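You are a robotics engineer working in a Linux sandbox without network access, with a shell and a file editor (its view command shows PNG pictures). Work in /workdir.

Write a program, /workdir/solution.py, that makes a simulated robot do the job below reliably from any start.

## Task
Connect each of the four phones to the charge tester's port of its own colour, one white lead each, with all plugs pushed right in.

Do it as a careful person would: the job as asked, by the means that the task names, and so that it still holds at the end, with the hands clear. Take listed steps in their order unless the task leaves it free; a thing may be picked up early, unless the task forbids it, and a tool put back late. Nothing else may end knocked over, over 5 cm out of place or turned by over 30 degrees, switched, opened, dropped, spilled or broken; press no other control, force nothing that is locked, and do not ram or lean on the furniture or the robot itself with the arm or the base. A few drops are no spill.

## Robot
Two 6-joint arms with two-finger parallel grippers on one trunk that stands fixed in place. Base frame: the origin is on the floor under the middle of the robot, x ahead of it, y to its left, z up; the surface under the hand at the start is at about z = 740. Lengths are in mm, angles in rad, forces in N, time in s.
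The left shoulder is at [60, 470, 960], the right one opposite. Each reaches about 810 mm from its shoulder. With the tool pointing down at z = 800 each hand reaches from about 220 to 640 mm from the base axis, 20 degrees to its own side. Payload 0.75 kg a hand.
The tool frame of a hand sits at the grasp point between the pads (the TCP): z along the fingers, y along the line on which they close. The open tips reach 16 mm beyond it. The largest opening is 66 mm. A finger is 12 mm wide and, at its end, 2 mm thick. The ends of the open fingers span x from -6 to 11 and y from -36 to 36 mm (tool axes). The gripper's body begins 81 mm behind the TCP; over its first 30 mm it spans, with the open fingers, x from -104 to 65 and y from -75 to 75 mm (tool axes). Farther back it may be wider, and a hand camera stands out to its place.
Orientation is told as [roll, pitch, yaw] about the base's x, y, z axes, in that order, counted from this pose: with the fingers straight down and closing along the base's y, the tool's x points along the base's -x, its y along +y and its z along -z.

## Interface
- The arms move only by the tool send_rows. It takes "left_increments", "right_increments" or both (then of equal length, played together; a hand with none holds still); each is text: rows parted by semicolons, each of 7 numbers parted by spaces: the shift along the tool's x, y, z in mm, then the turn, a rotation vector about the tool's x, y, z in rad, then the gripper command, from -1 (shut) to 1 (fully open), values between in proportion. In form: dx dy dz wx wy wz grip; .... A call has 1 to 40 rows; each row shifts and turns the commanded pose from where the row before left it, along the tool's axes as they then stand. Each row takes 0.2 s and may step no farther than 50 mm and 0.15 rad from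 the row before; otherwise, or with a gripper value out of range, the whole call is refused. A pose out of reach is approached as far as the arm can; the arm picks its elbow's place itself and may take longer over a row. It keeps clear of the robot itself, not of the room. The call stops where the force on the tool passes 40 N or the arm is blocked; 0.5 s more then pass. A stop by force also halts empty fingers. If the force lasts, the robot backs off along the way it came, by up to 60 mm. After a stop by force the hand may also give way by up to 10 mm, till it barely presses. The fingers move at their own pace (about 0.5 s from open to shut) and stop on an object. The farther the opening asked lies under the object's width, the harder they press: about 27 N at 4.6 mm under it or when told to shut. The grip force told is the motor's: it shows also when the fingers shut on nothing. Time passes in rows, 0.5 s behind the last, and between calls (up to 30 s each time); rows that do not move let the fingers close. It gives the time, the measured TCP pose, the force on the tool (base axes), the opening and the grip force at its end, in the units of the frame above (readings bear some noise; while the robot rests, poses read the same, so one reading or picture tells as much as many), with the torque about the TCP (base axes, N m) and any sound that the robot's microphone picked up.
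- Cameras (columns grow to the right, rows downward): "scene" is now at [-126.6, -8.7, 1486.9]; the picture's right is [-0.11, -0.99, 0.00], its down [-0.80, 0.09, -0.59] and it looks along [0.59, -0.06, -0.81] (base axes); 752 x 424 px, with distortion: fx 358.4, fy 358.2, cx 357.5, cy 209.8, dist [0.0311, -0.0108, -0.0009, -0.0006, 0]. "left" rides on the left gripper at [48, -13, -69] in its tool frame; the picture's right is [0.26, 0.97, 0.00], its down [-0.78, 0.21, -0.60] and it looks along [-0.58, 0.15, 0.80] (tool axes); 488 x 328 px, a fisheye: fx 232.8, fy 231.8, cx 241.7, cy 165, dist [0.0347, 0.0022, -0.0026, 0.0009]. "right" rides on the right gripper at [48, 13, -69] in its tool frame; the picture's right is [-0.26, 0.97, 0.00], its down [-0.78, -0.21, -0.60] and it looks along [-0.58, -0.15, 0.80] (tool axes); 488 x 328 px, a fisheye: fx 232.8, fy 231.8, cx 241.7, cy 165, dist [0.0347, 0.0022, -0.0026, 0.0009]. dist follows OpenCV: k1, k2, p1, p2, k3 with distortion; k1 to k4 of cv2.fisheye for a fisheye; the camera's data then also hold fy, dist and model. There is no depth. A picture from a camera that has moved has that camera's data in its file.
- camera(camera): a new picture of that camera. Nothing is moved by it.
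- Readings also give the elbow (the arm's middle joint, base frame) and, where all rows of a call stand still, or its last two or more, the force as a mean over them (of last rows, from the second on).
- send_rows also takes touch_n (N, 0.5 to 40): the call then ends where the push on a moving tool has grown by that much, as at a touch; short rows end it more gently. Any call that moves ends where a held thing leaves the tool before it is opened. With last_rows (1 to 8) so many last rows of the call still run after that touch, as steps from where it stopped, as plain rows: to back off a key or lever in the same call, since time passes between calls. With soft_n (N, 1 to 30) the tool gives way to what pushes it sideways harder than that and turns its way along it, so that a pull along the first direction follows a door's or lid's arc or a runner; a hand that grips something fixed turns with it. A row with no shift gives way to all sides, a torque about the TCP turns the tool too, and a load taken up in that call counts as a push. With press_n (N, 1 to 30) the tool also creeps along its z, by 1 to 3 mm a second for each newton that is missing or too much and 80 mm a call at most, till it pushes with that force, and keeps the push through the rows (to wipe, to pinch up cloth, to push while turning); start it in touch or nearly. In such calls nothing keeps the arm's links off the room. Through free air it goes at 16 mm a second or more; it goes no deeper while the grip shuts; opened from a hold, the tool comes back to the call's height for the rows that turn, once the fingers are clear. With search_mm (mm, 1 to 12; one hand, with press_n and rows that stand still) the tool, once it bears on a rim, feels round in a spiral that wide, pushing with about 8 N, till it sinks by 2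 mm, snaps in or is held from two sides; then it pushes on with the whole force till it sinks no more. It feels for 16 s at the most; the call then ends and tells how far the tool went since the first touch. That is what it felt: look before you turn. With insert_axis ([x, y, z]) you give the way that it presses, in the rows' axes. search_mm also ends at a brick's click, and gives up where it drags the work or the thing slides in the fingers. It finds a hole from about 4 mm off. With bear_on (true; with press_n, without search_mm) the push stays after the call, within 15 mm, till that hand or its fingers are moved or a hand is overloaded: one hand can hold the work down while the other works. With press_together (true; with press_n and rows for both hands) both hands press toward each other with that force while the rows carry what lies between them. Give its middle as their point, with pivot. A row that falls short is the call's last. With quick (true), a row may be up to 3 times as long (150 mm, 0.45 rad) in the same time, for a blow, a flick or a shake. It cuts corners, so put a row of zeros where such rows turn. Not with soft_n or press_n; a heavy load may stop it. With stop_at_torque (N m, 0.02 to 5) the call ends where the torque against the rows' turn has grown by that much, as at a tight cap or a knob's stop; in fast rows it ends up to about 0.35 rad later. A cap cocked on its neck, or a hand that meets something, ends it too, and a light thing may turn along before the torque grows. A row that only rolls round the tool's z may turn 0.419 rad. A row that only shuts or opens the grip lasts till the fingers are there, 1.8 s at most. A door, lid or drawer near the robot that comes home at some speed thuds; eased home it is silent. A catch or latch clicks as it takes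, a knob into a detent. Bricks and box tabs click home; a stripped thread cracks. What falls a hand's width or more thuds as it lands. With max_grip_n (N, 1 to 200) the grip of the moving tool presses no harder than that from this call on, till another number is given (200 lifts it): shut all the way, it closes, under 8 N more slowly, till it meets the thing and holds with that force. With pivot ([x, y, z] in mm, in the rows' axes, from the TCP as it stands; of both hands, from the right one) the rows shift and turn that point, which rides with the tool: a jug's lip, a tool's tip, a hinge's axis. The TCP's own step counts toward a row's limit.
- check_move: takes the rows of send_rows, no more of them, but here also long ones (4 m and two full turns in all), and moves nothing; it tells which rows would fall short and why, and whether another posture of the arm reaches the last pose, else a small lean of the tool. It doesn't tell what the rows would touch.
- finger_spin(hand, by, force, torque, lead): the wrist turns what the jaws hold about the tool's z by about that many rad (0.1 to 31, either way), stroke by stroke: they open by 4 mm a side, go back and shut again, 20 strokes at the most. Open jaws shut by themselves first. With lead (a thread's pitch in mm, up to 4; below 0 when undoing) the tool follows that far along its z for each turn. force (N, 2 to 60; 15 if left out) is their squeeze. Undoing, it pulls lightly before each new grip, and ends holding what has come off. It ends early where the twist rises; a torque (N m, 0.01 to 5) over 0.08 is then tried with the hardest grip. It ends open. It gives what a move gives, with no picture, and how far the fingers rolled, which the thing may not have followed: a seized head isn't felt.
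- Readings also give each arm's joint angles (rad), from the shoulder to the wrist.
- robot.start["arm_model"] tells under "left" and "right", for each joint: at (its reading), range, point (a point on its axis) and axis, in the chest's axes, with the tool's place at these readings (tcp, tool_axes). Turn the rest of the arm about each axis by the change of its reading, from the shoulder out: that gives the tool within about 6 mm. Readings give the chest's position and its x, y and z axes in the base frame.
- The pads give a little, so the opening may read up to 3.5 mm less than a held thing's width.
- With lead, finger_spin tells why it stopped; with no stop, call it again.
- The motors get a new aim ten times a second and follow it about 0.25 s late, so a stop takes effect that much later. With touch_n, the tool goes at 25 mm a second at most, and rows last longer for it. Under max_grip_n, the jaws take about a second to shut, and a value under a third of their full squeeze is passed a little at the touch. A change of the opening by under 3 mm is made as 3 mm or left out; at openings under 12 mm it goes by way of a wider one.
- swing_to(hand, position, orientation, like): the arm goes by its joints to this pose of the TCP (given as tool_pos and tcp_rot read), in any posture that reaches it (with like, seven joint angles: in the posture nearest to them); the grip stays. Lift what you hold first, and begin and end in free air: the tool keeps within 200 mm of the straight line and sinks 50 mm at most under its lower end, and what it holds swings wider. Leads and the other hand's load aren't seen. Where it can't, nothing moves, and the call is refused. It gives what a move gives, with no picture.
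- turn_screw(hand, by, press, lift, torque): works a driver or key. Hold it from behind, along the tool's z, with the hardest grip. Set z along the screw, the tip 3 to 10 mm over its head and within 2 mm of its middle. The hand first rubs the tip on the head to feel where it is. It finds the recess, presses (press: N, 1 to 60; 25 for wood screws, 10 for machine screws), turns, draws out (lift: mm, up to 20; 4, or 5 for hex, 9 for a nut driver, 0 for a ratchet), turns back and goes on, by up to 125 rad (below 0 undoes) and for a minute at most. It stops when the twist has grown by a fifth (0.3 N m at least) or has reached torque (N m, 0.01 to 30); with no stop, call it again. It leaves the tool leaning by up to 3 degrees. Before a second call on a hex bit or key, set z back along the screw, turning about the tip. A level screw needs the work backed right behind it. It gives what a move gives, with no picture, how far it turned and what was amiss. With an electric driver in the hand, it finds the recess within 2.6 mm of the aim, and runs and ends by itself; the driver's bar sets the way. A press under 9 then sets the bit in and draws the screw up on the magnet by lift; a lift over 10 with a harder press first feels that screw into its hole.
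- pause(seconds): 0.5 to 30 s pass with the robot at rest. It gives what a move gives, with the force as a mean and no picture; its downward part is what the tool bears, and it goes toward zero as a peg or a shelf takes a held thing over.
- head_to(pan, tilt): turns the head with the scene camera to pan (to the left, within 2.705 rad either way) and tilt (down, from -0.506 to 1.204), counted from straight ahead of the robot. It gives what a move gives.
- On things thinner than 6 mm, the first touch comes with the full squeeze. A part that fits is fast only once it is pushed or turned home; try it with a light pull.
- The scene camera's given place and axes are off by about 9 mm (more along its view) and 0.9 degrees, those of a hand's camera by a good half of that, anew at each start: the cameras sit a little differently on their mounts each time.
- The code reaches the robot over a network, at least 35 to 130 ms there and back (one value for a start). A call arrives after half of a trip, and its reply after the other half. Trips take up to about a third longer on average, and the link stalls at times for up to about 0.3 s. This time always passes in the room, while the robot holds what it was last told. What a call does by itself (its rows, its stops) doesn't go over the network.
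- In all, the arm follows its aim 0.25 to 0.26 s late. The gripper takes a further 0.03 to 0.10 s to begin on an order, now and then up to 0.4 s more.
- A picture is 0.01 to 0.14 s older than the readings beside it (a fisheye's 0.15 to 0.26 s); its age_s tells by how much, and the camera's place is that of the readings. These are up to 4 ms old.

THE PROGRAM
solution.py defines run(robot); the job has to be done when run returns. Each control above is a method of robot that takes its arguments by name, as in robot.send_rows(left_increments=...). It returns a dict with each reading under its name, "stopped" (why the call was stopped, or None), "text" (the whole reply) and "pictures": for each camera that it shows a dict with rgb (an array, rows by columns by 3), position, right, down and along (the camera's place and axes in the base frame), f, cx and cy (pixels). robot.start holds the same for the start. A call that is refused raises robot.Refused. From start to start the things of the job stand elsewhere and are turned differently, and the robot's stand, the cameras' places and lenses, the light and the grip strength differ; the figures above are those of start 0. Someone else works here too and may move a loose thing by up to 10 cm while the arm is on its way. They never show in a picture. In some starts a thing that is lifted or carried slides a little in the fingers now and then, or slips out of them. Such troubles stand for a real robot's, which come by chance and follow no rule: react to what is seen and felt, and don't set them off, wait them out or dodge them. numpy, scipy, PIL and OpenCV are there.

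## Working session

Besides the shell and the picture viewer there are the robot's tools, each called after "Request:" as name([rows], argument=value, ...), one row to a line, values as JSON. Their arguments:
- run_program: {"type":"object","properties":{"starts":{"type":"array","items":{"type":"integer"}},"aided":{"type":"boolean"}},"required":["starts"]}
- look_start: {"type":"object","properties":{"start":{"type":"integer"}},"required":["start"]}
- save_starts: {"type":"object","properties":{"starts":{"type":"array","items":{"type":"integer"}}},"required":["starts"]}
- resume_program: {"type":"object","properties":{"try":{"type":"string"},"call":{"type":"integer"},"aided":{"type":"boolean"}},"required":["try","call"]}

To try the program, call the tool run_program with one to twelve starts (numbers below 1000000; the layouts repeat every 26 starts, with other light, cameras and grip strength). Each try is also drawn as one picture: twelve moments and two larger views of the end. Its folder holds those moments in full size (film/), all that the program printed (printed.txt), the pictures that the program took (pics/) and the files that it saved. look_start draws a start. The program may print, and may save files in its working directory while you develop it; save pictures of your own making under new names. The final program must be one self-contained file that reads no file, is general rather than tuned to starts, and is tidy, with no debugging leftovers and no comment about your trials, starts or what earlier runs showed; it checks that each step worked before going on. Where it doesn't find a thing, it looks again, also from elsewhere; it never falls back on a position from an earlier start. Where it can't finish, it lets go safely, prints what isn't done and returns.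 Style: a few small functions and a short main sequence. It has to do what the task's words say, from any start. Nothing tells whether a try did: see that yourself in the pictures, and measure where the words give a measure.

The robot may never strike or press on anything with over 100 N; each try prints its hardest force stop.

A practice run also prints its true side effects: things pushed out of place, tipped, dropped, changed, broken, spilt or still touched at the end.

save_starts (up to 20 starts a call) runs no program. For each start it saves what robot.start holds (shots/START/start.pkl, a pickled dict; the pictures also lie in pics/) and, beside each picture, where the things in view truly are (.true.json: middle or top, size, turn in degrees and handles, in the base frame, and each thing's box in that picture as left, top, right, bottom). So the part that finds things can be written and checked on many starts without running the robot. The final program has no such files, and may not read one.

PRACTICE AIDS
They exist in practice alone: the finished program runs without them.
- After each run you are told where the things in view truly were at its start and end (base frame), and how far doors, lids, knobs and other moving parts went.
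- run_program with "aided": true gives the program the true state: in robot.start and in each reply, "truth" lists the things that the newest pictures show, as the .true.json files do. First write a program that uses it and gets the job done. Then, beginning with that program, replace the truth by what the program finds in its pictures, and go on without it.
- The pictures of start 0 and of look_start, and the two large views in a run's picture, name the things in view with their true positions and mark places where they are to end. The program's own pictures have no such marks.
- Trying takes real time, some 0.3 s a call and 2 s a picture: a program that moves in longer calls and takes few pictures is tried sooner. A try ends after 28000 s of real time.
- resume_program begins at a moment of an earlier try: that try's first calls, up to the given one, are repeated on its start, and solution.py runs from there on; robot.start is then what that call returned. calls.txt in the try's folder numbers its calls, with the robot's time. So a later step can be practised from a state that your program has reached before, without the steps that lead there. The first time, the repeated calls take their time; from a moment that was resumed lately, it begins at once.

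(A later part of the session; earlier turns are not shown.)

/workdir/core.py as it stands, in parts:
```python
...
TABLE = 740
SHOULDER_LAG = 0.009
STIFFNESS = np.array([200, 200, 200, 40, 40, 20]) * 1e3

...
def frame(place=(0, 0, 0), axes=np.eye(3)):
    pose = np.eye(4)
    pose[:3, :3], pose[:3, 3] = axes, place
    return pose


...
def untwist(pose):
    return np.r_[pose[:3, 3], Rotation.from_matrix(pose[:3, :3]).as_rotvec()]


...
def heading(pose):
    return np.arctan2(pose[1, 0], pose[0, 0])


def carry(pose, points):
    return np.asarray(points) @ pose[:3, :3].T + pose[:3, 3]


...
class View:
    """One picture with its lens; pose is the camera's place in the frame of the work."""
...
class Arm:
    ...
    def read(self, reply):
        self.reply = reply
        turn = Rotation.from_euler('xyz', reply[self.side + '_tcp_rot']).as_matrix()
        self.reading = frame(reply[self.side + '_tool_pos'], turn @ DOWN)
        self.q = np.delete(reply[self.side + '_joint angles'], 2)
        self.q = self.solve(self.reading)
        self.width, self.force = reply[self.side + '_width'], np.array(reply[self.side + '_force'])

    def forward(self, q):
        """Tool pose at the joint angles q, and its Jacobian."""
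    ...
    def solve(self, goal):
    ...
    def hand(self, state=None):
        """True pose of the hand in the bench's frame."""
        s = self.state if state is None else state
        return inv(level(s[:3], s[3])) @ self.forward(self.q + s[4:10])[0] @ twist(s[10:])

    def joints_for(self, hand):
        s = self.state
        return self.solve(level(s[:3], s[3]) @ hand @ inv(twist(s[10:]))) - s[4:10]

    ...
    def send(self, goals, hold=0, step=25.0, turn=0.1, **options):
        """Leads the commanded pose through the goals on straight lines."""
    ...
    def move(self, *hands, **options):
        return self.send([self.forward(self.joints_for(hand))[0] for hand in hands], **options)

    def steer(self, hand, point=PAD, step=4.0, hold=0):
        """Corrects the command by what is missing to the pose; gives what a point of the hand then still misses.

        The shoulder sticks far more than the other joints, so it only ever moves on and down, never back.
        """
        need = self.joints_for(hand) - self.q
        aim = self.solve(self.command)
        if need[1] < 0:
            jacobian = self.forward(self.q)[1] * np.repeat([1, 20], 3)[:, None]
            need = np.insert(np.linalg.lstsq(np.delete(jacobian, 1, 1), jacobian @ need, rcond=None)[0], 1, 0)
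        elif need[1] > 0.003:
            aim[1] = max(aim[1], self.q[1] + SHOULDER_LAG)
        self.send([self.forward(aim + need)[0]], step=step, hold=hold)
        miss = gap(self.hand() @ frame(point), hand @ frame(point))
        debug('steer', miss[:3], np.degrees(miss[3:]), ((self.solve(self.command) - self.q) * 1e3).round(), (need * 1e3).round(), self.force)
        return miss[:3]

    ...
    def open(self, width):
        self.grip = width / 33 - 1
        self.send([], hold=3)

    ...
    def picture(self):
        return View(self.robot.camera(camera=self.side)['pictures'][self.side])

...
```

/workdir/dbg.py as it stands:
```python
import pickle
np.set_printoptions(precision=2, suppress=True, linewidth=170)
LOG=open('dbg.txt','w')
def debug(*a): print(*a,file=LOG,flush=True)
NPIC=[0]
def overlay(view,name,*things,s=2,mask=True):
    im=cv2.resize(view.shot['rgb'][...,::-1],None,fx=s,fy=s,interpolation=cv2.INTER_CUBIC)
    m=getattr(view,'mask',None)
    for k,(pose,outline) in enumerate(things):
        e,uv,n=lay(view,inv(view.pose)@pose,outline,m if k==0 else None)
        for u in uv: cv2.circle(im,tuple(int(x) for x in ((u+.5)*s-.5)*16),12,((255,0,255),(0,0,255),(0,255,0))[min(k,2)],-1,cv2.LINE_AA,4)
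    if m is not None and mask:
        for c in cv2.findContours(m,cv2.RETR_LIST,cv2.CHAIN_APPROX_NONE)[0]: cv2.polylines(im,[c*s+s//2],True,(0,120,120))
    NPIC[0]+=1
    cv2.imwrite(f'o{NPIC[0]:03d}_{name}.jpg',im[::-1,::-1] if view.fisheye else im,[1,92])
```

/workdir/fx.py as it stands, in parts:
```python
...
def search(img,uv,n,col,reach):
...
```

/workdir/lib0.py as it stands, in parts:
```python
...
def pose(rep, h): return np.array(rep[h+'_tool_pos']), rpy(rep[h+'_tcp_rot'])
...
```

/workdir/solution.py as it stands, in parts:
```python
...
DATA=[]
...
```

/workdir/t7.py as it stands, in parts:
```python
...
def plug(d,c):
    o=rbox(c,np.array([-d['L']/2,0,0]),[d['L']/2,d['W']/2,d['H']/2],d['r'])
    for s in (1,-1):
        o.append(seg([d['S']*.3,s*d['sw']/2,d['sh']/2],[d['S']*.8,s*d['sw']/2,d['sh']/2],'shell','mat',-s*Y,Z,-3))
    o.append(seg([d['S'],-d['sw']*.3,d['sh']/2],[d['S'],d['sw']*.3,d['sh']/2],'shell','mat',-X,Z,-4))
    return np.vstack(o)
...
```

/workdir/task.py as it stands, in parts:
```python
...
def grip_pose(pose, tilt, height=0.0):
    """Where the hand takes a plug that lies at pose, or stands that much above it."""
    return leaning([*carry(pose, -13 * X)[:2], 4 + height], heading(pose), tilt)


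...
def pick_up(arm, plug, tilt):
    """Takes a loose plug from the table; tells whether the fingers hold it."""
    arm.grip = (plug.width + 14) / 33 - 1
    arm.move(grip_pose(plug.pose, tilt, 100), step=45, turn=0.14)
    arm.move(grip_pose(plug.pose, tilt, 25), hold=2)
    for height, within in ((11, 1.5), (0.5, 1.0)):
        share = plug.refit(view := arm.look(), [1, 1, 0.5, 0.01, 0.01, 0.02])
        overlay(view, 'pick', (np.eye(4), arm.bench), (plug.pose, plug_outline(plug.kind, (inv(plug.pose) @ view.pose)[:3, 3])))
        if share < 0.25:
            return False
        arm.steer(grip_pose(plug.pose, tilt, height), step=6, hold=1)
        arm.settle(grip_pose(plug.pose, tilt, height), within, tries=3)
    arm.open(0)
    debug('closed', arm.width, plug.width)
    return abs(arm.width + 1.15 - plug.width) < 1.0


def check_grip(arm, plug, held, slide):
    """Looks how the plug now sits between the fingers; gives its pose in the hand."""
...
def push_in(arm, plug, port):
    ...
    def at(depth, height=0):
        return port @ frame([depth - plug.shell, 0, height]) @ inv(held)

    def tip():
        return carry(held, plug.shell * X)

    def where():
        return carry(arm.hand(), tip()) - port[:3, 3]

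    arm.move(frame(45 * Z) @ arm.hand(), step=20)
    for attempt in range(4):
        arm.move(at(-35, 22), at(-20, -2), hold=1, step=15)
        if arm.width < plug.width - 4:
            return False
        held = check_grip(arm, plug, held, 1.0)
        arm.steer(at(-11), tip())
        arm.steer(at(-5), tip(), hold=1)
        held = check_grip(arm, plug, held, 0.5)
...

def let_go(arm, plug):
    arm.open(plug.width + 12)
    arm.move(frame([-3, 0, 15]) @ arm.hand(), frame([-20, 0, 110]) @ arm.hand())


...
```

Request:
run_program(starts=[2,14,5,7,20], aided=true)

```text
start 2: the program ran to its end; ended at 234 s after 207 calls; force stops 1, the hardest at 40 N; side effects: none; picture: runs/012_start2/film.png
truly, at the start (base frame, mm): charging lead middle [259.0, 77.0, 741.0]; small plug middle [347.0, 144.0, 744.0], turned -79.0 degrees; large plug middle [366.0, 46.0, 745.0], turned -80.0 degrees; charging lead middle [361.0, 27.0, 742.0]; small plug middle [472.0, 40.0, 744.0], turned -110.0 degrees; large plug middle [439.0, -54.0, 744.0], turned -110.0 degrees; charging lead middle [341.0, -175.0, 742.0]; small plug middle [394.0, -272.0, 744.0], turned -125.0 degrees; large plug middle [452.0, -190.0, 744.0], turned -125.0 degrees; charging lead middle [335.0, -353.0, 742.0]; small plug middle [417.0, -428.0, 744.0], turned -106.0 degrees; large plug middle [445.0, -332.0, 744.0], turned -106.0 degrees; green phone middle [596.0, 28.0, 769.0], turned -90.0 degrees; red phone middle [596.0, 120.0, 769.0], turned -90.0 degrees; yellow phone middle [596.0, -278.0, 769.0], turned -90.0 degrees; blue phone middle [596.0, -370.0, 769.0], turned -90.0 degrees
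truly, at the end (base frame, mm): charging lead middle [264.0, 65.0, 742.0]; small plug middle [347.0, 144.0, 744.0], turned -79.0 degrees; large plug middle [375.0, -6.0, 745.0], turned -100.0 degrees; charging lead middle [393.0, -50.0, 742.0]; small plug middle [475.0, 44.0, 744.0], turned -79.0 degrees; large plug middle [496.0, -148.0, 744.0], turned -112.0 degrees; charging lead middle [341.0, -175.0, 742.0]; small plug middle [394.0, -272.0, 744.0], turned -125.0 degrees; large plug middle [452.0, -190.0, 744.0], turned -125.0 degrees; charging lead middle [416.0, -272.0, 750.0]; small plug middle [502.0, -373.0, 744.0], turned -113.0 degrees; large plug middle [516.0, -194.0, 772.0], turned -90.0 degrees; blue phone middle [596.0, -370.0, 769.0], turned -90.0 degrees; yellow phone middle [596.0, -278.0, 769.0], turned -90.0 degrees; phone main board middle [458.0, -535.0, 753.0], turned -90.0 degrees; inner cover middle [550.0, -540.0, 753.0], turned -90.0 degrees

start 14: the program ran to its end; ended at 268 s after 252 calls; force stops 0; side effects: none; picture: runs/012_start14/film.png
truly, at the start (base frame, mm): charging lead middle [357.0, 117.0, 742.0]; small plug middle [461.0, 156.0, 744.0], turned -96.0 degrees; large plug middle [452.0, 56.0, 744.0], turned -96.0 degrees; charging lead middle [369.0, -90.0, 743.0]; small plug middle [449.0, -13.0, 744.0], turned -75.0 degrees; large plug middle [479.0, -108.0, 744.0], turned -72.0 degrees; charging lead middle [366.0, -84.0, 744.0]; small plug middle [450.0, -154.0, 744.0], turned -101.0 degrees; large plug middle [475.0, -56.0, 744.0], turned -102.0 degrees; charging lead middle [341.0, -254.0, 742.0]; small plug middle [415.0, -336.0, 744.0], turned -112.0 degrees; large plug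 middle [453.0, -244.0, 744.0], turned -112.0 degrees; green phone middle [596.0, 128.0, 769.0], turned -90.0 degrees; red phone middle [596.0, 220.0, 769.0], turned -90.0 degrees; coin motor middle [376.0, -417.0, 753.0], turned -90.0 degrees; yellow phone middle [596.0, -178.0, 769.0], turned -90.0 degrees
truly, at the end (base frame, mm): charging lead middle [357.0, 117.0, 742.0]; small plug middle [461.0, 156.0, 744.0], turned -96.0 degrees; large plug middle [452.0, 56.0, 744.0], turned -96.0 degrees; charging lead middle [407.0, 46.0, 743.0]; small plug middle [500.0, 126.0, 744.0], turned -77.0 degrees; large plug middle [506.0, -39.0, 744.0], turned -108.0 degrees; charging lead middle [406.0, -96.0, 743.0]; small plug middle [498.0, -179.0, 744.0], turned -102.0 degrees; large plug middle [505.0, -8.0, 745.0], turned -77.0 degrees; charging lead middle [341.0, -254.0, 742.0]; small plug middle [415.0, -336.0, 744.0], turned -112.0 degrees; large plug middle [453.0, -244.0, 744.0], turned -112.0 degrees; yellow phone middle [596.0, -178.0, 769.0], turned -90.0 degrees; blue phone middle [596.0, -270.0, 769.0], turned -90.0 degrees; phone main board middle [458.0, -435.0, 753.0], turned -90.0 degrees; inner cover middle [550.0, -440.0, 753.0], turned -90.0 degrees

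start 5: the program ran to its end; ended at 240 s after 234 calls; force stops 0; side effects: none; picture: runs/012_start5/film.png
truly, at the start (base frame, mm): charging lead middle [302.0, -8.0, 743.0]; small plug middle [353.0, 90.0, 744.0], turned -54.0 degrees; large plug middle [413.0, 10.0, 744.0], turned -54.0 degrees; charging lead middle [369.0, -7.0, 742.0]; small plug middle [471.0, 38.0, 744.0], turned -93.0 degrees; large plug middle [467.0, -62.0, 744.0], turned -93.0 degrees; charging lead middle [336.0, -140.0, 742.0]; small plug middle [414.0, -219.0, 744.0], turned -109.0 degrees; large plug middle [447.0, -125.0, 744.0], turned -109.0 degrees; charging lead middle [364.0, -349.0, 742.0]; small plug middle [467.0, -390.0, 744.0], turned -85.0 degrees; large plug middle [460.0, -290.0, 744.0], turned -85.0 degrees; green phone middle [596.0, 78.0, 769.0], turned -90.0 degrees; red phone middle [596.0, 170.0, 769.0], turned -90.0 degrees; yellow phone middle [596.0, -228.0, 769.0], turned -90.0 degrees; blue phone middle [596.0, -320.0, 769.0], turned -90.0 degrees
truly, at the end (base frame, mm): charging lead middle [303.0, -9.0, 743.0]; small plug middle [353.0, 90.0, 744.0], turned -54.0 degrees; large plug middle [413.0, 9.0, 745.0], turned -52.0 degrees; charging lead middle [407.0, -20.0, 742.0]; small plug middle [498.0, 72.0, 744.0], turned -70.0 degrees; large plug middle [506.0, -97.0, 744.0], turned -99.0 degrees; charging lead middle [336.0, -140.0, 742.0]; small plug middle [414.0, -219.0, 744.0], turned -109.0 degrees; large plug middle [447.0, -125.0, 744.0], turned -109.0 degrees; charging lead middle [407.0, -228.0, 743.0]; small plug middle [496.0, -326.0, 744.0], turned -113.0 degrees; large plug middle [506.0, -146.0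, 744.0], turned -77.0 degrees; yellow phone middle [596.0, -228.0, 769.0], turned -90.0 degrees; blue phone middle [596.0, -320.0, 769.0], turned -90.0 degrees; green phone middle [596.0, 78.0, 769.0], turned -90.0 degrees; clamp knob middle [568.0, 470.0, 750.0], turned -90.0 degrees

start 7: the program ran to its end; ended at 243 s after 237 calls; force stops 0; side effects: none; picture: runs/012_start7/film.png
truly, at the start (base frame, mm): charging lead middle [351.0, 281.0, 742.0]; small plug middle [452.0, 327.0, 744.0], turned -92.0 degrees; large plug middle [449.0, 227.0, 744.0], turned -92.0 degrees; charging lead middle [303.0, 96.0, 742.0]; small plug middle [404.0, 141.0, 744.0], turned -93.0 degrees; large plug middle [401.0, 41.0, 744.0], turned -93.0 degrees; charging lead middle [320.0, -32.0, 742.0]; small plug middle [397.0, -112.0, 744.0], turned -110.0 degrees; large plug middle [431.0, -18.0, 744.0], turned -110.0 degrees; charging lead middle [351.0, -210.0, 742.0]; small plug middle [426.0, -291.0, 744.0], turned -111.0 degrees; large plug middle [462.0, -198.0, 744.0], turned -111.0 degrees; yellow phone middle [596.0, -128.0, 769.0], turned -90.0 degrees; green phone middle [596.0, 178.0, 769.0], turned -90.0 degrees; blue phone middle [596.0, -220.0, 769.0], turned -90.0 degrees; coin motor middle [376.0, -367.0, 753.0], turned -90.0 degrees
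truly, at the end (base frame, mm): charging lead middle [405.0, 171.0, 743.0]; small plug middle [497.0, 262.0, 744.0], turned -71.0 degrees; large plug middle [504.0, 95.0, 744.0], turned -100.0 degrees; charging lead middle [303.0, 96.0, 742.0]; small plug middle [404.0, 141.0, 744.0], turned -93.0 degrees; large plug middle [401.0, 41.0, 744.0], turned -93.0 degrees; charging lead middle [320.0, -32.0, 742.0]; small plug middle [397.0, -112.0, 744.0], turned -109.0 degrees; large plug middle [431.0, -18.0, 744.0], turned -110.0 degrees; charging lead middle [411.0, -132.0, 744.0]; small plug middle [502.0, -218.0, 744.0], turned -102.0 degrees; large plug middle [503.0, -25.0, 744.0], turned -60.0 degrees; blue phone middle [596.0, -220.0, 769.0], turned -90.0 degrees; yellow phone middle [596.0, -128.0, 769.0], turned -90.0 degrees; phone main board middle [458.0, -385.0, 753.0], turned -90.0 degrees; inner cover middle [550.0, -390.0, 753.0], turned -90.0 degrees

start 20: the program ran to its end; ended at 247 s after 247 calls; force stops 0; side effects: none; picture: runs/012_start20/film.png
truly, at the start (base frame, mm): charging lead middle [301.0, 143.0, 742.0]; small plug middle [385.0, 216.0, 744.0], turned -77.0 degrees; large plug middle [410.0, 119.0, 744.0], turned -77.0 degrees; charging lead middle [361.0, 139.0, 743.0]; small plug middle [471.0, 166.0, 744.0], turned -104.0 degrees; large plug middle [445.0, 68.0, 744.0], turned -99.0 degrees; charging lead middle [379.0, -41.0, 743.0]; small plug middle [479.0, -70.0, 744.0], turned -85.0 degrees; large plug middle [472.0, 29.0, 744.0], turned -85.0 degrees; charging lead middle [279.0, -121.0, 742.0]; small plug middle [373.0, -180.0, 744.0], turned -96.0 degrees; large plug middle [384.0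, -81.0, 744.0], turned -96.0 degrees; green phone middle [596.0, 178.0, 769.0], turned -90.0 degrees; red phone middle [596.0, 270.0, 769.0], turned -90.0 degrees; coin motor middle [376.0, -367.0, 753.0], turned -90.0 degrees; yellow phone middle [596.0, -128.0, 769.0], turned -90.0 degrees
truly, at the end (base frame, mm): charging lead middle [301.0, 143.0, 742.0]; small plug middle [385.0, 216.0, 744.0], turned -77.0 degrees; large plug middle [410.0, 118.0, 744.0], turned -76.0 degrees; charging lead middle [408.0, 78.0, 744.0]; small plug middle [499.0, 172.0, 744.0], turned -70.0 degrees; large plug middle [506.0, 1.0, 744.0], turned -99.0 degrees; charging lead middle [407.0, -44.0, 744.0]; small plug middle [498.0, -125.0, 744.0], turned -112.0 degrees; large plug middle [506.0, 39.0, 744.0], turned -81.0 degrees; charging lead middle [279.0, -121.0, 742.0]; small plug middle [373.0, -180.0, 744.0], turned -96.0 degrees; large plug middle [384.0, -81.0, 744.0], turned -96.0 degrees; coin motor middle [376.0, -367.0, 753.0], turned -90.0 degrees; yellow phone middle [596.0, -128.0, 769.0], turned -90.0 degrees; grilled earpiece middle [376.0, -409.0, 753.0], turned -90.0 degrees; headphone module middle [376.0, -451.0, 753.0], turned -90.0 degrees
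```

```bash
cd /workdir; cat runs/012_start*/dbg.txt | grep -E "^ENTER|^SEAT|FAILED|^grip" | sed 's/  */ /g' | cut -c1-150
```

```text
grip right 0.45 0.22
ENTER large [-0.62 0.09 -0.57] [ 1.51 1.18 -0.39] [ 1.58 1.33 -0.61]
ENTER large [-0.06 0.36 0.65] [-0.84 -0.53 -5.12] [ 0.86 -0.24 -5.83]
ENTER large [-1.65 0.27 -0.66] [ 1.4 1.66 -2.91] [ 1.37 1.52 -3.31]
ENTER large [-1.05 0.12 -0.07] [ 1.09 2.42 -2.82] [ 1.23 3.05 -1.94]
FAILED
grip left 0.57 0.13
ENTER small [-1.65 0.38 0.24] [ 1.14 -1. 0.32] [ 1.4 -1.12 0.21]
ENTER small [-1.92 0.47 -0.24] [ 1.38 -1.18 0.11] [ 1.63 -1.53 0.02]
ENTER small [-0.75 0.13 -0.21] [ 0.41 -1.26 0.29] [ 1.65 -1.77 0.18]
ENTER small [-2.01 0.09 -0.56] [ 1.05 -1.26 -0.53] [ 1.61 -1.54 -0.61]
FAILED
grip right 0.61 0.1
ENTER large [-3.03 -1.7 -3.99] [ 0.39 2.32 -2.68] [ 1.91 1.41 -2.53]
ENTER large [-1.24 0.54 -0.23] [ 2.19 0.27 -0.32] [ 2.97 0.68 -0.75]
ENTER large [-0.84 0.36 -0.46] [ 2.08 -2.25 -3.93] [ 2.06 -0.26 -3.4 ]
ENTER large [ 0.57 -0.63 0.43] [-2.23 -1.37 -7.8 ] [ 1.47 -0.23 -5.85]
FAILED
grip right 0.29 0.25
ENTER small [-0.97 -0.27 0.18] [ 1.17 1.16 -0.49] [ 1.63 1.33 -0.69]
ENTER small [-0.63 0.09 0.26] [ 0.69 -0.02 -0.71] [ 2.22 1.06 -0.78]
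ENTER small [-2.28 -0.09 -0.43] [ 1.95 0.39 -1.16] [ 2.11 0.54 -1.14]
ENTER small [-1.84 -1.57 -1.21] [ 1.07 0.32 -0.83] [ 1.69 1.35 -0.6 ]
FAILED
grip left 0.53 0.19
FAILED
grip right 0.29 0.25
ENTER large [-1.7 0.7 -0.97] [ 0.73 1.18 -0.43] [ 1.13 1.11 -0.74]
ENTER large [-1.12 -0.43 1.01] [ 0.55 1.83 -0.37] [ 0.68 1.74 -1.97]
ENTER large [-2.76 0.03 -1.03] [ 0.77 1.06 -0.01] [ 1.78 0.61 -1.22]
ENTER large [-0.4 -0.38 0.15] [1.08 0.97 0.01] [ 2.42 0.56 -0.35]
FAILED
grip right 0.21 0.25
ENTER large [-1.84 0.38 -0.92] [ 0.31 3.65 -1.33] [ 0.43 3.83 -1.62]
ENTER large [-1.4 -0.16 -0.07] [1.94 0.95 0.86] [3.16 0.7 0.15]
SEAT [ 0.79 0.66 -0.67] True
grip right 0.21 0.25
ENTER small [-0.92 -0.51 -0.3 ] [-0.1 -1.16 -4.33] [ 0.89 -0.91 -7.03]
ENTER small [-2.8 0.4 -1.09] [ 1.32 1.3 -0.74] [ 1.45 1.32 -1.02]
ENTER small [-1.12 -0.21 -0.22] [ 1.16 0.19 -1.78] [ 2.42 0.97 -2.97]
ENTER small [-1. 0.2 -0.26] [1.26 1. 0.17] [ 1.35 1.26 -1.58]
FAILED
grip right 0.29 0.25
ENTER small [-0.66 -0.23 0.15] [1.35 1.88 0.11] [1.52 1.89 0.06]
ENTER small [-2.07 0.47 -0.29] [ 0.2 1.45 -1.41] [ 1.19 2.12 -1.4 ]
ENTER small [-1.36 -0.43 -0.1 ] [ 0.68 -0.47 -1.84] [ 2.08 0.6 -1.85]
ENTER small [-0.87 0.09 0.06] [ 1.67 0.14 -1.91] [ 2.34 0.69 -1.63]
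FAILED
grip left 0.53 0.17
ENTER large [-0.58 0.23 -0.32] [ 1.49 -1.2 -0.59] [ 1.79 -1.46 -0.59]
ENTER large [-0.5 0.08 -0.05] [ 1.1 -0.37 -3.77] [ 1.25 -0.82 -3.96]
ENTER large [ 0.02 -0.08 0.87] [-0.53 0.95 -5.26] [ 1.32 -0.49 -3.43]
ENTER large [-0.39 0.19 -0.38] [ 1.49 1.01 -3.04] [ 2.68 -0.72 -2.17]
FAILED
grip left 0.29 0.25
ENTER small [-0.59 0.08 -0.58] [ 0.64 -0.57 -0.45] [ 1.54 -1.14 -0.35]
ENTER small [-2.44 -0.55 0.13] [ 0.84 -1.74 -0.66] [ 1.11 -2.14 -1.73]
ENTER small [-2.24 0.41 -0.23] [ 1.08 -0.87 -1.47] [ 1.5 -1.26 -1.59]
ENTER small [-2.05 0.2 -0.29] [ 1.73 0.06 -1.18] [ 2.22 -0.06 -1.2 ]
FAILED
grip left 0.61 0.12
ENTER large [-0.43 -0.24 0.33] [ 0.31 -0.76 -0.13] [ 0.44 -1.03 -0.47]
ENTER large [-0.36 0.43 0.05] [-0.07 1.42 -8.02] [ 0.18 -1.38 -4.23]
ENTER large [ 0.48 -0.22 1.93] [-0.19 1.29 -6.86] [ 0.74 -0.05 -5. ]
ENTER large [0.32 0.21 0.01] [ 0.77 -1.42 0.33] [ 0.91 -1.52 0.27]
FAILED
grip left 0.29 0.25
ENTER small [-0.67 0.04 0.36] [ 1.01 -0.97 -0.18] [ 1.24 -1.14 -0.23]
ENTER small [-1.54 0.13 -0.57] [ 0.82 -1.55 -0.6 ] [ 1.1 -1.58 -0.68]
ENTER small [-0.01 0.02 -0. ] [ 0.92 -0.73 0.13] [ 1.61 -1.66 0.03]
ENTER small [-2.79 -0.06 0.44] [ 1.34 -1.8 -0.32] [ 1.49 -1.85 -0.38]
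FAILED
grip right 0.29 0.25
ENTER large [-0.5 -1.75 -0.08] [ 1.38 -0.21 -0.03] [ 1.69 0.69 -0.06]
ENTER large [-0.43 0.08 -0.13] [ 1.66 0.81 -0.88] [ 2. 0.69 -0.96]
ENTER large [-2.23 -2.41 -0.57] [ 1.39 0.14 -2.41] [ 2.18 0.85 -1.72]
ENTER large [-2.15 0.53 -0.15] [ 1.83 1.18 -1.28] [ 1.87 1.07 -1.35]
FAILED
grip right 0.17 0.24
ENTER small [-2.83 0.05 -0.03] [ 1.36 -0.1 -0.5 ] [ 2.36 0.19 -0.49]
ENTER small [-1.65 0.15 -0.11] [ 0.87 -1.2 -1.79] [ 2.6 -0.79 -1.84]
ENTER small [-1.83 -0.22 0.41] [ 1.67 -0.37 -1.18] [ 2.32 -0.18 -2.42]
ENTER small [-0.95 0.15 0.27] [ 1.58 -0.32 -2.2 ] [ 2.19 0.38 -2.26]
FAILED
grip right 0.25 0.25
ENTER large [-1.67 -0.18 -0.36] [ 0.64 -0.47 -1.87] [ 0.8 -0.4 -1.93]
ENTER large [-0.64 -0.14 -0.57] [ 0.86 -0.06 -0.66] [ 2.03 0.68 -1.29]
ENTER large [-1.05 -0.19 -0.07] [ 1.48 -0.38 -3.51] [ 1.91 -0. -3.41]
ENTER large [-0.28 -0.46 0.21] [ 1.36 0.88 -2.75] [ 1.45 0.87 -2.68]
FAILED
grip left 0.17 0.24
ENTER small [-2.1 0.33 0.33] [ 1.04 -0.15 -1.41] [ 1.26 -0.17 -1.54]
ENTER small [-2.36 0.38 -0.38] [ 1.03 -0.65 -0.89] [ 1.76 -0.6 -1.05]
ENTER small [-1.43 0.38 -0.05] [ 1.52 0.86 -1.19] [ 2.32 0.71 -1. ]
ENTER small [-1.98 0.13 -0.22] [ 1.91 -0.38 -1.58] [ 2.13 -0.36 -1.57]
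FAILED
grip left 0.29 0.25
ENTER large [-1.04 0.42 -0.37] [ 1.54 -0.89 -0.15] [ 2.46 -0.69 -0.29]
ENTER large [-2.17 0.31 -0.2 ] [ 1.1 -0.84 -0.61] [ 1.42 -0.91 -0.85]
ENTER large [-2.42 0.09 -0.03] [ 1.15 -1.42 -1.04] [ 1.25 -1.36 -1.15]
ENTER large [-0.07 0.16 0.26] [ 0.78 -0.28 -1.03] [ 1.74 -1.15 -2. ]
FAILED
grip right 0.49 0.24
ENTER large [-0.05 -0.83 -0.23] [ 0.71 1.66 -0.02] [ 0.88 1.59 -0.19]
ENTER large [-2.14 0.13 0.07] [ 1.57 1.22 -0.74] [ 1.68 1.17 -0.84]
ENTER large [-2.19 -0.28 0.06] [2.34 1.28 0.16] [2.46 1.24 0.06]
ENTER large [-0.09 -2.21 0.04] [1.76 3. 2.6 ] [1.64 3.73 2.05]
FAILED
grip right 0.29 0.25
ENTER small [-1.77 0.2 0.31] [ 1.28 -0.28 -0.62] [ 2.64 0.49 -0.74]
ENTER small [-0.8 -0.2 0.33] [ 1.83 0.69 -0.54] [ 2.36 0.77 -0.49]
ENTER small [-2.58 -0.1 -0.55] [ 1.51 0.95 -0.75] [ 2.2 1.07 -0.65]
ENTER small [-2.52 -0.33 0.41] [ 1.58 0.56 -0.68] [ 2.62 0.8 -0.82]
FAILED
```

```bash
cd /workdir; awk '/=== step 2/{p=1} /=== step 3/{p=0} p' runs/012_start2/dbg.txt | grep -v look | sed 's/  */ /g; s/\. / /g' | cut -c1-150 | head -60
```

```text
=== step 2 blue large pic 14
grip right 0.21 0.25
refit large 0.91 [ 0.08 -0.03 0.32 0.21 -0.16 -0.02] [ -71.4 -210.36 4.32 0.19 -0.19 -15.94]
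steer [1.48 0.04 2.64] [-0.07 -0.54 -0.13] [ -5 2 6 -14 -1 15.] [ -6 38 9 -21 -40 24.] [-0.1 1.2 2.6]
steer [4.51 3.59 3.65] [ 1.17 -1.34 0.57] [-4 -1 -6 -1 0 -3.] [ 4 0 -15 -7 28 11.] [-4.6 -2.3 2.1]
steer [ 0.32 -0.4 0.44] [ 0.88 -1.4 0.15] [-4 -3 -4 -4 -0 3.] [ 2 0 -19 15 15 -18.] [-4.5 -2.9 1.7]
refit large 0.89 [-0.27 0.31 0.41 -0.19 0.68 0.16] [ -71.58 -209.99 4.74 0.1 0.51 -15.78]
steer [-2.43 -1.88 1.76] [ 0.21 -0.22 -0 ] [ -6 -4 14 -5 -10 2.] [ -3 15 25 -22 -69 21.] [1.2 1 2.9]
steer [4.33 2.39 2.91] [ 1.3 -2.01 0.53] [-4 -4 -0 -2 -0 -3.] [ 3 0 -14 9 47 -6.] [-3 -1.7 1.7]
steer [1.17 0.74 0.52] [ 1.33 -2.03 0.23] [-2 -5 1 -7 -4 6.] [ 2 0 -14 2 10 -4.] [-2.3 -1.5 2.4]
steer [0.9 0.38 0.43] [ 1.33 -1.85 0.28] [-1 -5 -1 -8 -3 9.] [ 2 0 -1 -5 -1 9.] [-4.1 -2.7 1 ]
closed 14.8 16
refit large 0.79 [-0.01 0.05 -0.04 -0.37 0.91 -0.17] [ -71.23 -209.38 4.75 -0.12 1.48 -15.93]
refit large 0.64 [ 0.09 0.06 -0.05 -0.17 -0.88 -0.01] [-33.13 -68.43 25.93 -0.46 -0.06 0.02]
steer [2.61 1.73 8.08] [ 0.61 -0.39 -0.32] [-6 -4 -6 -1 -2 1.] [-20 14 -53 19 30 -36.] [-5.4 -5.3 2.4]
steer [ 0.33 -1.16 0.03] [ 0.07 -0.02 -0.03] [-8 -5 -3 -0 -4 -1.] [ -9 1 -34 10 19 -12.] [-5.6 -4.4 1.5]
refit large 0.6 [ 0.03 -0.06 0.05 -0.12 -0.4 -0.04] [-14.23 -67.93 31.91 -0.21 -0.37 -0.01]
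steer [1.66 1.64 7.36] [ 0.41 -0.42 0.1 ] [-8 -4 -5 3 0 -6.] [ -8 7 -15 12 10 -17.] [-5.2 -4.5 1.1]
steer [ 0.56 -0.14 1.37] [ 0.41 -1.13 -0.09] [-6 -5 -7 -6 5 6.] [ 0 0 -30 6 41 -8.] [-6.3 -2.7 0.7]
steer [-0.96 2.32 -0 ] [ 1.09 -1.05 0.55] [-3 -7 -1 -2 -3 1.] [ 3 0 -3 -10 6 11.] [-5.6 -4.1 0.8]
steer [-0.63 1.51 0.02] [ 1.03 -1.16 0.36] [-0 -7 2 -1 -8 -0.] [ 3 0 2 4 -3 -5.] [-3.6 -3 0.8]
steer [ 0.64 -0.38 0.92] [ 1.03 -1.15 0.08] [-2 -9 3 1 -8 -1.] [ 3 0 2 1 -3 -1.] [-4.4 -3.4 2.5]
steer [ 3.19 -3.65 1.33] [ 0.25 -0.68 0.06] [-10 -12 6 -3 -13 -6.] [ -8 0 -0 2 -20 -7.] [-3.3 -0.2 1.7]
steer [ 4.07 -3.83 1.62] [ 0.13 -0.72 -0.54] [-17 -11 0 -11 -10 1.] [-9 0 -3 -3 -1 -7.] [-11.6 -3.1 2.5]
ENTER large [-1.84 0.38 -0.92] [ 0.31 3.65 -1.33] [ 0.43 3.83 -1.62]
refit large 0.66 [ 0.22 -0.04 -0.21 -0.07 -0.56 0.15] [-32.96 -68.08 26.43 -0.29 0.17 0.16]
steer [0.79 0.52 7.57] [ 0.46 -0.17 -0.33] [-6 -6 -3 2 3 -2.] [-18 14 -50 10 28 -26.] [-5.7 -3.6 0.1]
steer [0.64 0.83 1.25] [ 0.08 -0.18 -0.05] [-5 -6 -7 1 6 0.] [ -9 0 -30 10 24 -12.] [-5.5 -3.9 0.6]
refit large 0.62 [ 0.1 0.02 -0.02 0.06 -0.38 0.07] [-14.5 -69.87 30.86 -0.06 -0.18 0.13]
steer [2.59 0.41 6.68] [ 0.49 -0.64 0.21] [-8 -5 -4 3 2 -7.] [ -4 9 -22 6 15 -6.] [-5.4 -3.8 1.2]
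steer [0.66 0.07 2.48] [ 0.73 -0.94 -0.08] [-8 -7 -8 3 10 -4.] [ -3 0 -26 4 33 -10.] [-6.8 -3.9 1.7]
steer [0.2 0.16 0.07] [ 1 -1.19 0.11] [-8 -8 -6 3 7 -3.] [ 0 0 -9 0 14 2.] [-5.1 -4.5 0.6]
steer [ 1.56 -0.95 -0.86] [ 0.48 -0.9 0.13] [-10 -11 6 -1 -14 -2.] [ -6 0 3 1 -25 -5.] [-4.3 -0.9 2.9]
steer [ 1.34 -0.7 -0.15] [ 0.1 -0.66 0.48] [-11 -11 9 -8 -22 -7.] [ -4 0 6 -4 -17 -1.] [-7.5 -1.7 8.6]
ENTER large [-1.4 -0.16 -0.07] [1.94 0.95 0.86] [3.16 0.7 0.15]
PUSH 0 [ 3.67 0.54 -0.93] [-0.37 0.89 -0.23] [-19.2 -9.9 7.7] False None
PUSH 8 [10.6 0.68 -1.12] [-0.03 0.01 0.21] [-21.9 -6.7 6.6] True None
refit large 0.55 [-0.2 0.01 0.45 0.02 -0.96 -0.02] [ 0.79 -68.34 31.33 0.04 -0.8 -0.07]
SEAT [ 0.79 0.66 -0.67] True
truth [('small', [-168.2, 271.5, 4.0, 0.2]), ('large', [-141.2, 116.9, 5.0, -0.2]), ('small', [-40.2, 171.5, 4.0, 0.2]), ('large', [-20.9, -27.5, 4.0,
```

```bash
cd /workdir; cat > t17.py <<'E'
import re,glob,numpy as np
np.set_printoptions(precision=1,suppress=True,linewidth=200,floatmode='fixed',sign=' ')
num=lambda s:np.array([float(x) for x in re.findall(r'-?\d+\.?\d*(?:e-?\d+)?',s)])
for f in sorted(glob.glob('runs/012*/dbg.txt')):
    for blk in open(f).read().split('=== step')[1:]:
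        if 'closed' not in blk: continue
        g=re.search('grip (.*)',blk)[1]; b=blk.split('closed')[1].split('ENTER')[0]
        st=[num(l) for l in b.splitlines() if l.startswith('steer')][:3]
        print(f[9:-8],g.ljust(16),*[f'{s[:3]} L{s[7]:3.0f} n{s[13]:3.0f} |' for s in st])
E
python t17.py
```

```text
start14 right 0.45 0.22  [-0.3 -0.4  2.8] L  7 n 32 | [-0.0  0.3  0.6] L  5 n 13 | [ 0.1  1.3  1.5] L 12 n 10 |
start14 left 0.57 0.13   [-0.2 -0.5  0.3] L 13 n 25 | [ 0.6  1.0 -0.5] L 13 n 11 | [-0.3 -0.4 -0.2] L 12 n  8 |
start14 right 0.61 0.1   [-2.1 -1.5  0.6] L -1 n 23 | [ 1.9  1.7  6.2] L  4 n  5 | [-0.2  0.8  2.4] L -0 n  1 |
start14 right 0.29 0.25  [-1.6 -1.8 -0.8] L  8 n 28 | [-0.1 -0.1 -0.1] L  9 n 11 | [-0.2  0.7  0.6] L  9 n  7 |
start2 left 0.53 0.19  
start2 right 0.29 0.25  [ 0.6  0.6  6.0] L -4 n 14 | [ 0.8  0.9  0.6] L -6 n  0 | [ 2.2  2.8  7.7] L -3 n  5 |
start2 right 0.21 0.25  [ 2.6  1.7  8.1] L -4 n 14 | [ 0.3 -1.2  0.0] L -5 n  1 | [ 1.7  1.6  7.4] L -4 n  7 |
start2 right 0.21 0.25  [ 1.2 -0.3  6.7] L -7 n  8 | [ 1.7  0.7  1.5] L -8 n  0 | [-1.1  0.5  0.3] L -9 n  2 |
start20 right 0.29 0.25  [-0.8 -0.6 -0.4] L 10 n 27 | [-0.5  0.6  0.4] L 10 n 15 | [ 0.5 -0.7 -0.1] L 12 n 11 |
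start20 left 0.53 0.17   [-1.0  0.4 -0.7] L  7 n 24 | [ 0.8  0.8  1.7] L  5 n 12 | [ 0.5 -0.7  2.5] L  8 n  6 |
start20 left 0.29 0.25   [-1.2  0.7 -0.3] L 10 n 32 | [-0.1  0.1 -0.3] L 11 n 11 | [-0.5  0.8  0.3] L  9 n 10 |
start20 left 0.61 0.12   [ 0.1  1.0  1.9] L  9 n 34 | [-0.4  0.5  0.1] L  6 n 16 | [ 0.8 -0.7  1.6] L  6 n  7 |
start5 left 0.29 0.25   [-3.4  0.2  0.1] L 12 n 35 | [ 0.4 -0.4 -0.1] L 13 n 13 | [ 0.5 -0.1  0.8] L 12 n 14 |
start5 right 0.29 0.25  [-0.6 -1.1 -0.9] L 12 n 34 | [-0.5 -0.4  0.6] L  9 n 18 | [ 1.0  0.9 -0.3] L  8 n  8 |
start5 right 0.17 0.24  [-0.6  1.2  0.6] L  8 n 23 | [ 0.0  0.0 -0.7] L 11 n 13 | [ 0.8 -0.1  0.0] L 12 n 16 |
start5 right 0.25 0.25  [-0.4 -0.3  2.0] L  4 n 27 | [ 0.7  0.1  3.5] L  4 n  9 | [-0.3  0.2  0.4] L  3 n  2 |
start7 left 0.17 0.24   [-1.9 -0.2 -0.1] L 13 n 34 | [ 0.4  0.2 -0.3] L 13 n 13 | [ 0.1 -0.3 -0.3] L 14 n  9 |
start7 left 0.29 0.25   [ 0.7  0.8  1.2] L  9 n 33 | [-0.1 -0.9 -0.7] L 12 n 15 | [ 0.3  0.5  0.7] L 10 n 11 |
start7 right 0.49 0.24  [-1.0 -1.7  0.5] L 11 n 30 | [ 0.8 -1.0  0.5] L 12 n  9 | [ 0.2 -0.3 -0.9] L 13 n  7 |
start7 right 0.29 0.25  [-0.5 -0.1 -0.7] L 15 n 26 | [ 0.3 -0.1  1.1] L 15 n 15 | [-0.2 -0.2 -0.3] L 15 n  5 |
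```

```bash
cd /workdir; python - <<'E'
s=open('core.py').read()
s=s.replace('''        elif need[1] > 0.003:
            aim[1] = max(aim[1], self.q[1] + SHOULDER_LAG)
''','').replace("SHOULDER_LAG = 0.009\n","").replace("[200, 200, 200, 40, 40, 20]","[600, 600, 600, 120, 120, 60]")
open('core.py','w').write(s)
s=open('task.py').read()
a=s.index("    arm.move(frame(45 * Z) @ arm.hand(), step=20)"); d=s.index('def let_go')
s=s[:a]+'''    arm.move(frame(50 * Z) @ arm.hand(), step=20)
    for attempt in range(4):
        arm.move(at(-42, 28), at(-22, 0), hold=1, step=15)
        if arm.width < plug.width - 4:
            return False
        held = check_grip(arm, plug, held, 1.0)
        arm.steer(at(-13), tip())
        arm.steer(at(-7.5), tip(), hold=1)
        held = check_grip(arm, plug, held, 0.5)
        TRUTH(arm, plug)
        for depth in (-4, -1.5, 1):
            before = where()
            arm.steer(frame(0.3 * where() * [0, 1, 1]) @ at(depth), tip(), step=2)
        first = where()
        aim = arm.solve(arm.command)
        start, base = arm.hand(), arm.q
        for force in (6, 12, 18, 24, 28, 28):
            torque = arm.forward(arm.q)[1][:3].T @ X * force
            advance = arm.joints_for(frame((where()[0] - first[0]) * X) @ start) - base
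            arm.send([arm.forward(aim + advance + torque / STIFFNESS)[0]], step=2)
            snap = 'snap' in arm.reply['text']
            debug('PUSH', force, where(), np.degrees(untwist(arm.hand() @ held)[3:]), arm.force, snap, arm.reply['stopped'])
            DATA.append((arm.side, arm.solve(arm.command), arm.q, arm.force, arm.reply[arm.side + '_ft_torque'], aim, base))
            if snap or arm.force[0] < -30 or arm.reply['stopped']:
                break
        debug('ENTER', plug.kind, before, first, where(), force, arm.force, snap)
        arm.send([arm.forward(aim + advance)[0]], hold=1)
        if snap:
            held = check_grip(arm, plug, held, 1.0)
            debug('SEAT', plug.pose[:3, 3] - port[:3, 3], snap)
            return snap
        arm.move(at(-15), step=8)
    return False


'''+s[d:]
s=s.replace("arm.move(grip_pose(plug.pose, tilt, 25), hold=2)","arm.move(grip_pose(plug.pose, tilt, 26), hold=2, step=20)").replace("((11, 1.5), (0.5, 1.0))","((11, 3), (0.5, 1.5))").replace("step=6, hold=1","step=5, hold=1")
open('task.py','w').write(s)
s=open('core.py').read()
s=s.replace("return View(self.robot.camera(camera=self.side)['pictures'][self.side])","self.seen = self.robot.camera(camera=self.side)\n        return View(self.seen['pictures'][self.side])")
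open('core.py','w').write(s)
E
cat >> dbg.py <<'E'
def origin(arm):
    s=arm.state; return np.array([478 if s[0]<503 else 528,round((s[1]-25)/50)*50+25,740])
def TRUTH(arm,plug):
    th=[t for t in arm.seen.get('truth',[]) if t['name']==plug.kind+' plug']
    if not th: return
    c=carry(plug.pose,-(12 if plug.kind=='large' else 13)*X); t=min(th,key=lambda t:norm(t['centre']-origin(arm)-c))
    debug('TRUE',arm.side,plug.kind,c-(t['centre']-origin(arm)),round(np.degrees(heading(plug.pose))-t['yaw']-90,1),'pitch',round(np.degrees(untwist(plug.pose)[4]),1),t.get('tilt'),t.get('foot_top_z'))
E
```

```text
(no output)
```

Request:
run_program(starts=[2,14,5,7,20], aided=true)

```text
start 2: the program ran to its end; ended at 146 s after 123 calls; force stops 1, the hardest at 40 N; side effects: none; picture: runs/013_start2/film.png
truly, at the start (base frame, mm): charging lead middle [259.0, 77.0, 741.0]; small plug middle [347.0, 144.0, 744.0], turned -79.0 degrees; large plug middle [366.0, 46.0, 745.0], turned -80.0 degrees; charging lead middle [361.0, 27.0, 742.0]; small plug middle [472.0, 40.0, 744.0], turned -110.0 degrees; large plug middle [439.0, -54.0, 744.0], turned -110.0 degrees; charging lead middle [341.0, -175.0, 742.0]; small plug middle [394.0, -272.0, 744.0], turned -125.0 degrees; large plug middle [452.0, -190.0, 744.0], turned -125.0 degrees; charging lead middle [335.0, -353.0, 742.0]; small plug middle [417.0, -428.0, 744.0], turned -106.0 degrees; large plug middle [445.0, -332.0, 744.0], turned -106.0 degrees; green phone middle [596.0, 28.0, 769.0], turned -90.0 degrees; red phone middle [596.0, 120.0, 769.0], turned -90.0 degrees; yellow phone middle [596.0, -278.0, 769.0], turned -90.0 degrees; blue phone middle [596.0, -370.0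, 769.0], turned -90.0 degrees
truly, at the end (base frame, mm): charging lead middle [265.0, 64.0, 742.0]; small plug middle [347.0, 144.0, 744.0], turned -79.0 degrees; large plug middle [376.0, -8.0, 745.0], turned -98.0 degrees; charging lead middle [406.0, -52.0, 749.0]; small plug middle [476.0, 43.0, 744.0], turned -85.0 degrees; large plug middle [516.0, -148.0, 771.0], turned -90.0 degrees; charging lead middle [341.0, -175.0, 742.0]; small plug middle [394.0, -272.0, 744.0], turned -125.0 degrees; large plug middle [452.0, -190.0, 744.0], turned -125.0 degrees; charging lead middle [422.0, -281.0, 757.0]; small plug middle [515.0, -370.0, 769.0], turned -90.0 degrees; large plug middle [516.0, -194.0, 772.0], turned -90.0 degrees; blue phone middle [596.0, -370.0, 769.0], turned -90.0 degrees; yellow phone middle [596.0, -278.0, 769.0], turned -90.0 degrees; phone main board middle [458.0, -535.0, 753.0], turned -90.0 degrees; inner cover middle [550.0, -540.0, 753.0], turned -90.0 degrees

start 14: the program ran to its end; ended at 329 s after 307 calls; force stops 0; side effects: none; picture: runs/013_start14/film.png
truly, at the start (base frame, mm): charging lead middle [357.0, 117.0, 742.0]; small plug middle [461.0, 156.0, 744.0], turned -96.0 degrees; large plug middle [452.0, 56.0, 744.0], turned -96.0 degrees; charging lead middle [369.0, -90.0, 743.0]; small plug middle [449.0, -13.0, 744.0], turned -75.0 degrees; large plug middle [479.0, -108.0, 744.0], turned -72.0 degrees; charging lead middle [366.0, -84.0, 744.0]; small plug middle [450.0, -154.0, 744.0], turned -101.0 degrees; large plug middle [475.0, -56.0, 744.0], turned -102.0 degrees; charging lead middle [341.0, -254.0, 742.0]; small plug middle [415.0, -336.0, 744.0], turned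 -112.0 degrees; large plug middle [453.0, -244.0, 744.0], turned -112.0 degrees; green phone middle [596.0, 128.0, 769.0], turned -90.0 degrees; red phone middle [596.0, 220.0, 769.0], turned -90.0 degrees; coin motor middle [376.0, -417.0, 753.0], turned -90.0 degrees; yellow phone middle [596.0, -178.0, 769.0], turned -90.0 degrees
truly, at the end (base frame, mm): charging lead middle [357.0, 117.0, 742.0]; small plug middle [461.0, 156.0, 744.0], turned -96.0 degrees; large plug middle [452.0, 56.0, 744.0], turned -96.0 degrees; charging lead middle [422.0, 27.0, 746.0]; small plug middle [490.0, 130.0, 744.0], turned -57.0 degrees; large plug middle [514.0, 32.0, 747.0], turned -28.0 degrees; charging lead middle [409.0, -95.0, 748.0]; small plug middle [515.0, -177.0, 769.0], turned -90.0 degrees; large plug middle [491.0, -6.0, 744.0], turned -85.0 degrees; charging lead middle [341.0, -254.0, 742.0]; small plug middle [415.0, -336.0, 744.0], turned -112.0 degrees; large plug middle [453.0, -244.0, 744.0], turned -112.0 degrees; yellow phone middle [596.0, -178.0, 769.0], turned -90.0 degrees; blue phone middle [596.0, -270.0, 769.0], turned -90.0 degrees; phone main board middle [458.0, -435.0, 753.0], turned -90.0 degrees; inner cover middle [550.0, -440.0, 753.0], turned -90.0 degrees

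start 5: the program ran to its end; ended at 235 s after 224 calls; force stops 0; side effects: none; picture: runs/013_start5/film.png
truly, at the start (base frame, mm): charging lead middle [302.0, -8.0, 743.0]; small plug middle [353.0, 90.0, 744.0], turned -54.0 degrees; large plug middle [413.0, 10.0, 744.0], turned -54.0 degrees; charging lead middle [369.0, -7.0, 742.0]; small plug middle [471.0, 38.0, 744.0], turned -93.0 degrees; large plug middle [467.0, -62.0, 744.0], turned -93.0 degrees; charging lead middle [336.0, -140.0, 742.0]; small plug middle [414.0, -219.0, 744.0], turned -109.0 degrees; large plug middle [447.0, -125.0, 744.0], turned -109.0 degrees; charging lead middle [364.0, -349.0, 742.0]; small plug middle [467.0, -390.0, 744.0], turned -85.0 degrees; large plug middle [460.0, -290.0, 744.0], turned -85.0 degrees; green phone middle [596.0, 78.0, 769.0], turned -90.0 degrees; red phone middle [596.0, 170.0, 769.0], turned -90.0 degrees; yellow phone middle [596.0, -228.0, 769.0], turned -90.0 degrees; blue phone middle [596.0, -320.0, 769.0], turned -90.0 degrees
truly, at the end (base frame, mm): charging lead middle [303.0, -10.0, 743.0]; small plug middle [353.0, 90.0, 744.0], turned -54.0 degrees; large plug middle [413.0, 9.0, 745.0], turned -51.0 degrees; charging lead middle [410.0, -22.0, 749.0]; small plug middle [490.0, 78.0, 744.0], turned -68.0 degrees; large plug middle [516.0, -98.0, 772.0], turned -90.0 degrees; charging lead middle [336.0, -140.0, 742.0]; small plug middle [414.0, -219.0, 744.0], turned -109.0 degrees; large plug middle [447.0, -125.0, 744.0], turned -109.0 degrees; charging lead middle [423.0, -232.0, 756.0]; small plug middle [515.0, -320.0, 769.0], turned -90.0 degrees; large plug middle [516.0, -144.0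, 772.0], turned -90.0 degrees; yellow phone middle [596.0, -228.0, 769.0], turned -90.0 degrees; blue phone middle [596.0, -320.0, 769.0], turned -90.0 degrees; green phone middle [596.0, 77.0, 769.0], turned -90.0 degrees; clamp knob middle [568.0, 470.0, 750.0], turned -90.0 degrees

start 7: the program ran to its end; ended at 222 s after 210 calls; force stops 0; side effects: none; picture: runs/013_start7/film.png
truly, at the start (base frame, mm): charging lead middle [351.0, 281.0, 742.0]; small plug middle [452.0, 327.0, 744.0], turned -92.0 degrees; large plug middle [449.0, 227.0, 744.0], turned -92.0 degrees; charging lead middle [303.0, 96.0, 742.0]; small plug middle [404.0, 141.0, 744.0], turned -93.0 degrees; large plug middle [401.0, 41.0, 744.0], turned -93.0 degrees; charging lead middle [320.0, -32.0, 742.0]; small plug middle [397.0, -112.0, 744.0], turned -110.0 degrees; large plug middle [431.0, -18.0, 744.0], turned -110.0 degrees; charging lead middle [351.0, -210.0, 742.0]; small plug middle [426.0, -291.0, 744.0], turned -111.0 degrees; large plug middle [462.0, -198.0, 744.0], turned -111.0 degrees; yellow phone middle [596.0, -128.0, 769.0], turned -90.0 degrees; green phone middle [596.0, 178.0, 769.0], turned -90.0 degrees; blue phone middle [596.0, -220.0, 769.0], turned -90.0 degrees; coin motor middle [376.0, -367.0, 753.0], turned -90.0 degrees
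truly, at the end (base frame, mm): charging lead middle [423.0, 182.0, 756.0]; small plug middle [514.0, 270.0, 769.0], turned -90.0 degrees; large plug middle [516.0, 94.0, 772.0], turned -90.0 degrees; charging lead middle [303.0, 96.0, 742.0]; small plug middle [404.0, 141.0, 744.0], turned -92.0 degrees; large plug middle [401.0, 41.0, 744.0], turned -93.0 degrees; charging lead middle [320.0, -32.0, 742.0]; small plug middle [397.0, -112.0, 744.0], turned -109.0 degrees; large plug middle [431.0, -18.0, 744.0], turned -110.0 degrees; charging lead middle [409.0, -146.0, 750.0]; small plug middle [515.0, -219.0, 769.0], turned -90.0 degrees; large plug middle [490.0, -48.0, 744.0], turned -72.0 degrees; blue phone middle [596.0, -220.0, 769.0], turned -90.0 degrees; yellow phone middle [596.0, -128.0, 769.0], turned -90.0 degrees; phone main board middle [458.0, -385.0, 753.0], turned -90.0 degrees; inner cover middle [550.0, -390.0, 753.0], turned -90.0 degrees

start 20: the program ran to its end; ended at 265 s after 262 calls; force stops 0; side effects: none; picture: runs/013_start20/film.png
truly, at the start (base frame, mm): charging lead middle [301.0, 143.0, 742.0]; small plug middle [385.0, 216.0, 744.0], turned -77.0 degrees; large plug middle [410.0, 119.0, 744.0], turned -77.0 degrees; charging lead middle [361.0, 139.0, 743.0]; small plug middle [471.0, 166.0, 744.0], turned -104.0 degrees; large plug middle [445.0, 68.0, 744.0], turned -99.0 degrees; charging lead middle [379.0, -41.0, 743.0]; small plug middle [479.0, -70.0, 744.0], turned -85.0 degrees; large plug middle [472.0, 29.0, 744.0], turned -85.0 degrees; charging lead middle [279.0, -121.0, 742.0]; small plug middle [373.0, -180.0, 744.0], turned -96.0 degrees; large plug middle [384.0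, -81.0, 744.0], turned -96.0 degrees; green phone middle [596.0, 178.0, 769.0], turned -90.0 degrees; red phone middle [596.0, 270.0, 769.0], turned -90.0 degrees; coin motor middle [376.0, -367.0, 753.0], turned -90.0 degrees; yellow phone middle [596.0, -128.0, 769.0], turned -90.0 degrees
truly, at the end (base frame, mm): charging lead middle [301.0, 143.0, 742.0]; small plug middle [385.0, 216.0, 744.0], turned -77.0 degrees; large plug middle [410.0, 118.0, 744.0], turned -76.0 degrees; charging lead middle [408.0, 99.0, 752.0]; small plug middle [515.0, 177.0, 768.0], turned -90.0 degrees; large plug middle [489.0, 6.0, 746.0], turned -100.0 degrees; charging lead middle [411.0, -36.0, 749.0]; small plug middle [490.0, -129.0, 744.0], turned -113.0 degrees; large plug middle [516.0, 48.0, 771.0], turned -90.0 degrees; charging lead middle [279.0, -121.0, 742.0]; small plug middle [373.0, -180.0, 744.0], turned -96.0 degrees; large plug middle [384.0, -81.0, 744.0], turned -96.0 degrees; coin motor middle [376.0, -367.0, 753.0], turned -90.0 degrees; grilled earpiece middle [376.0, -409.0, 753.0], turned -90.0 degrees; yellow phone middle [596.0, -128.0, 769.0], turned -90.0 degrees; headphone module middle [376.0, -451.0, 753.0], turned -90.0 degrees
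```

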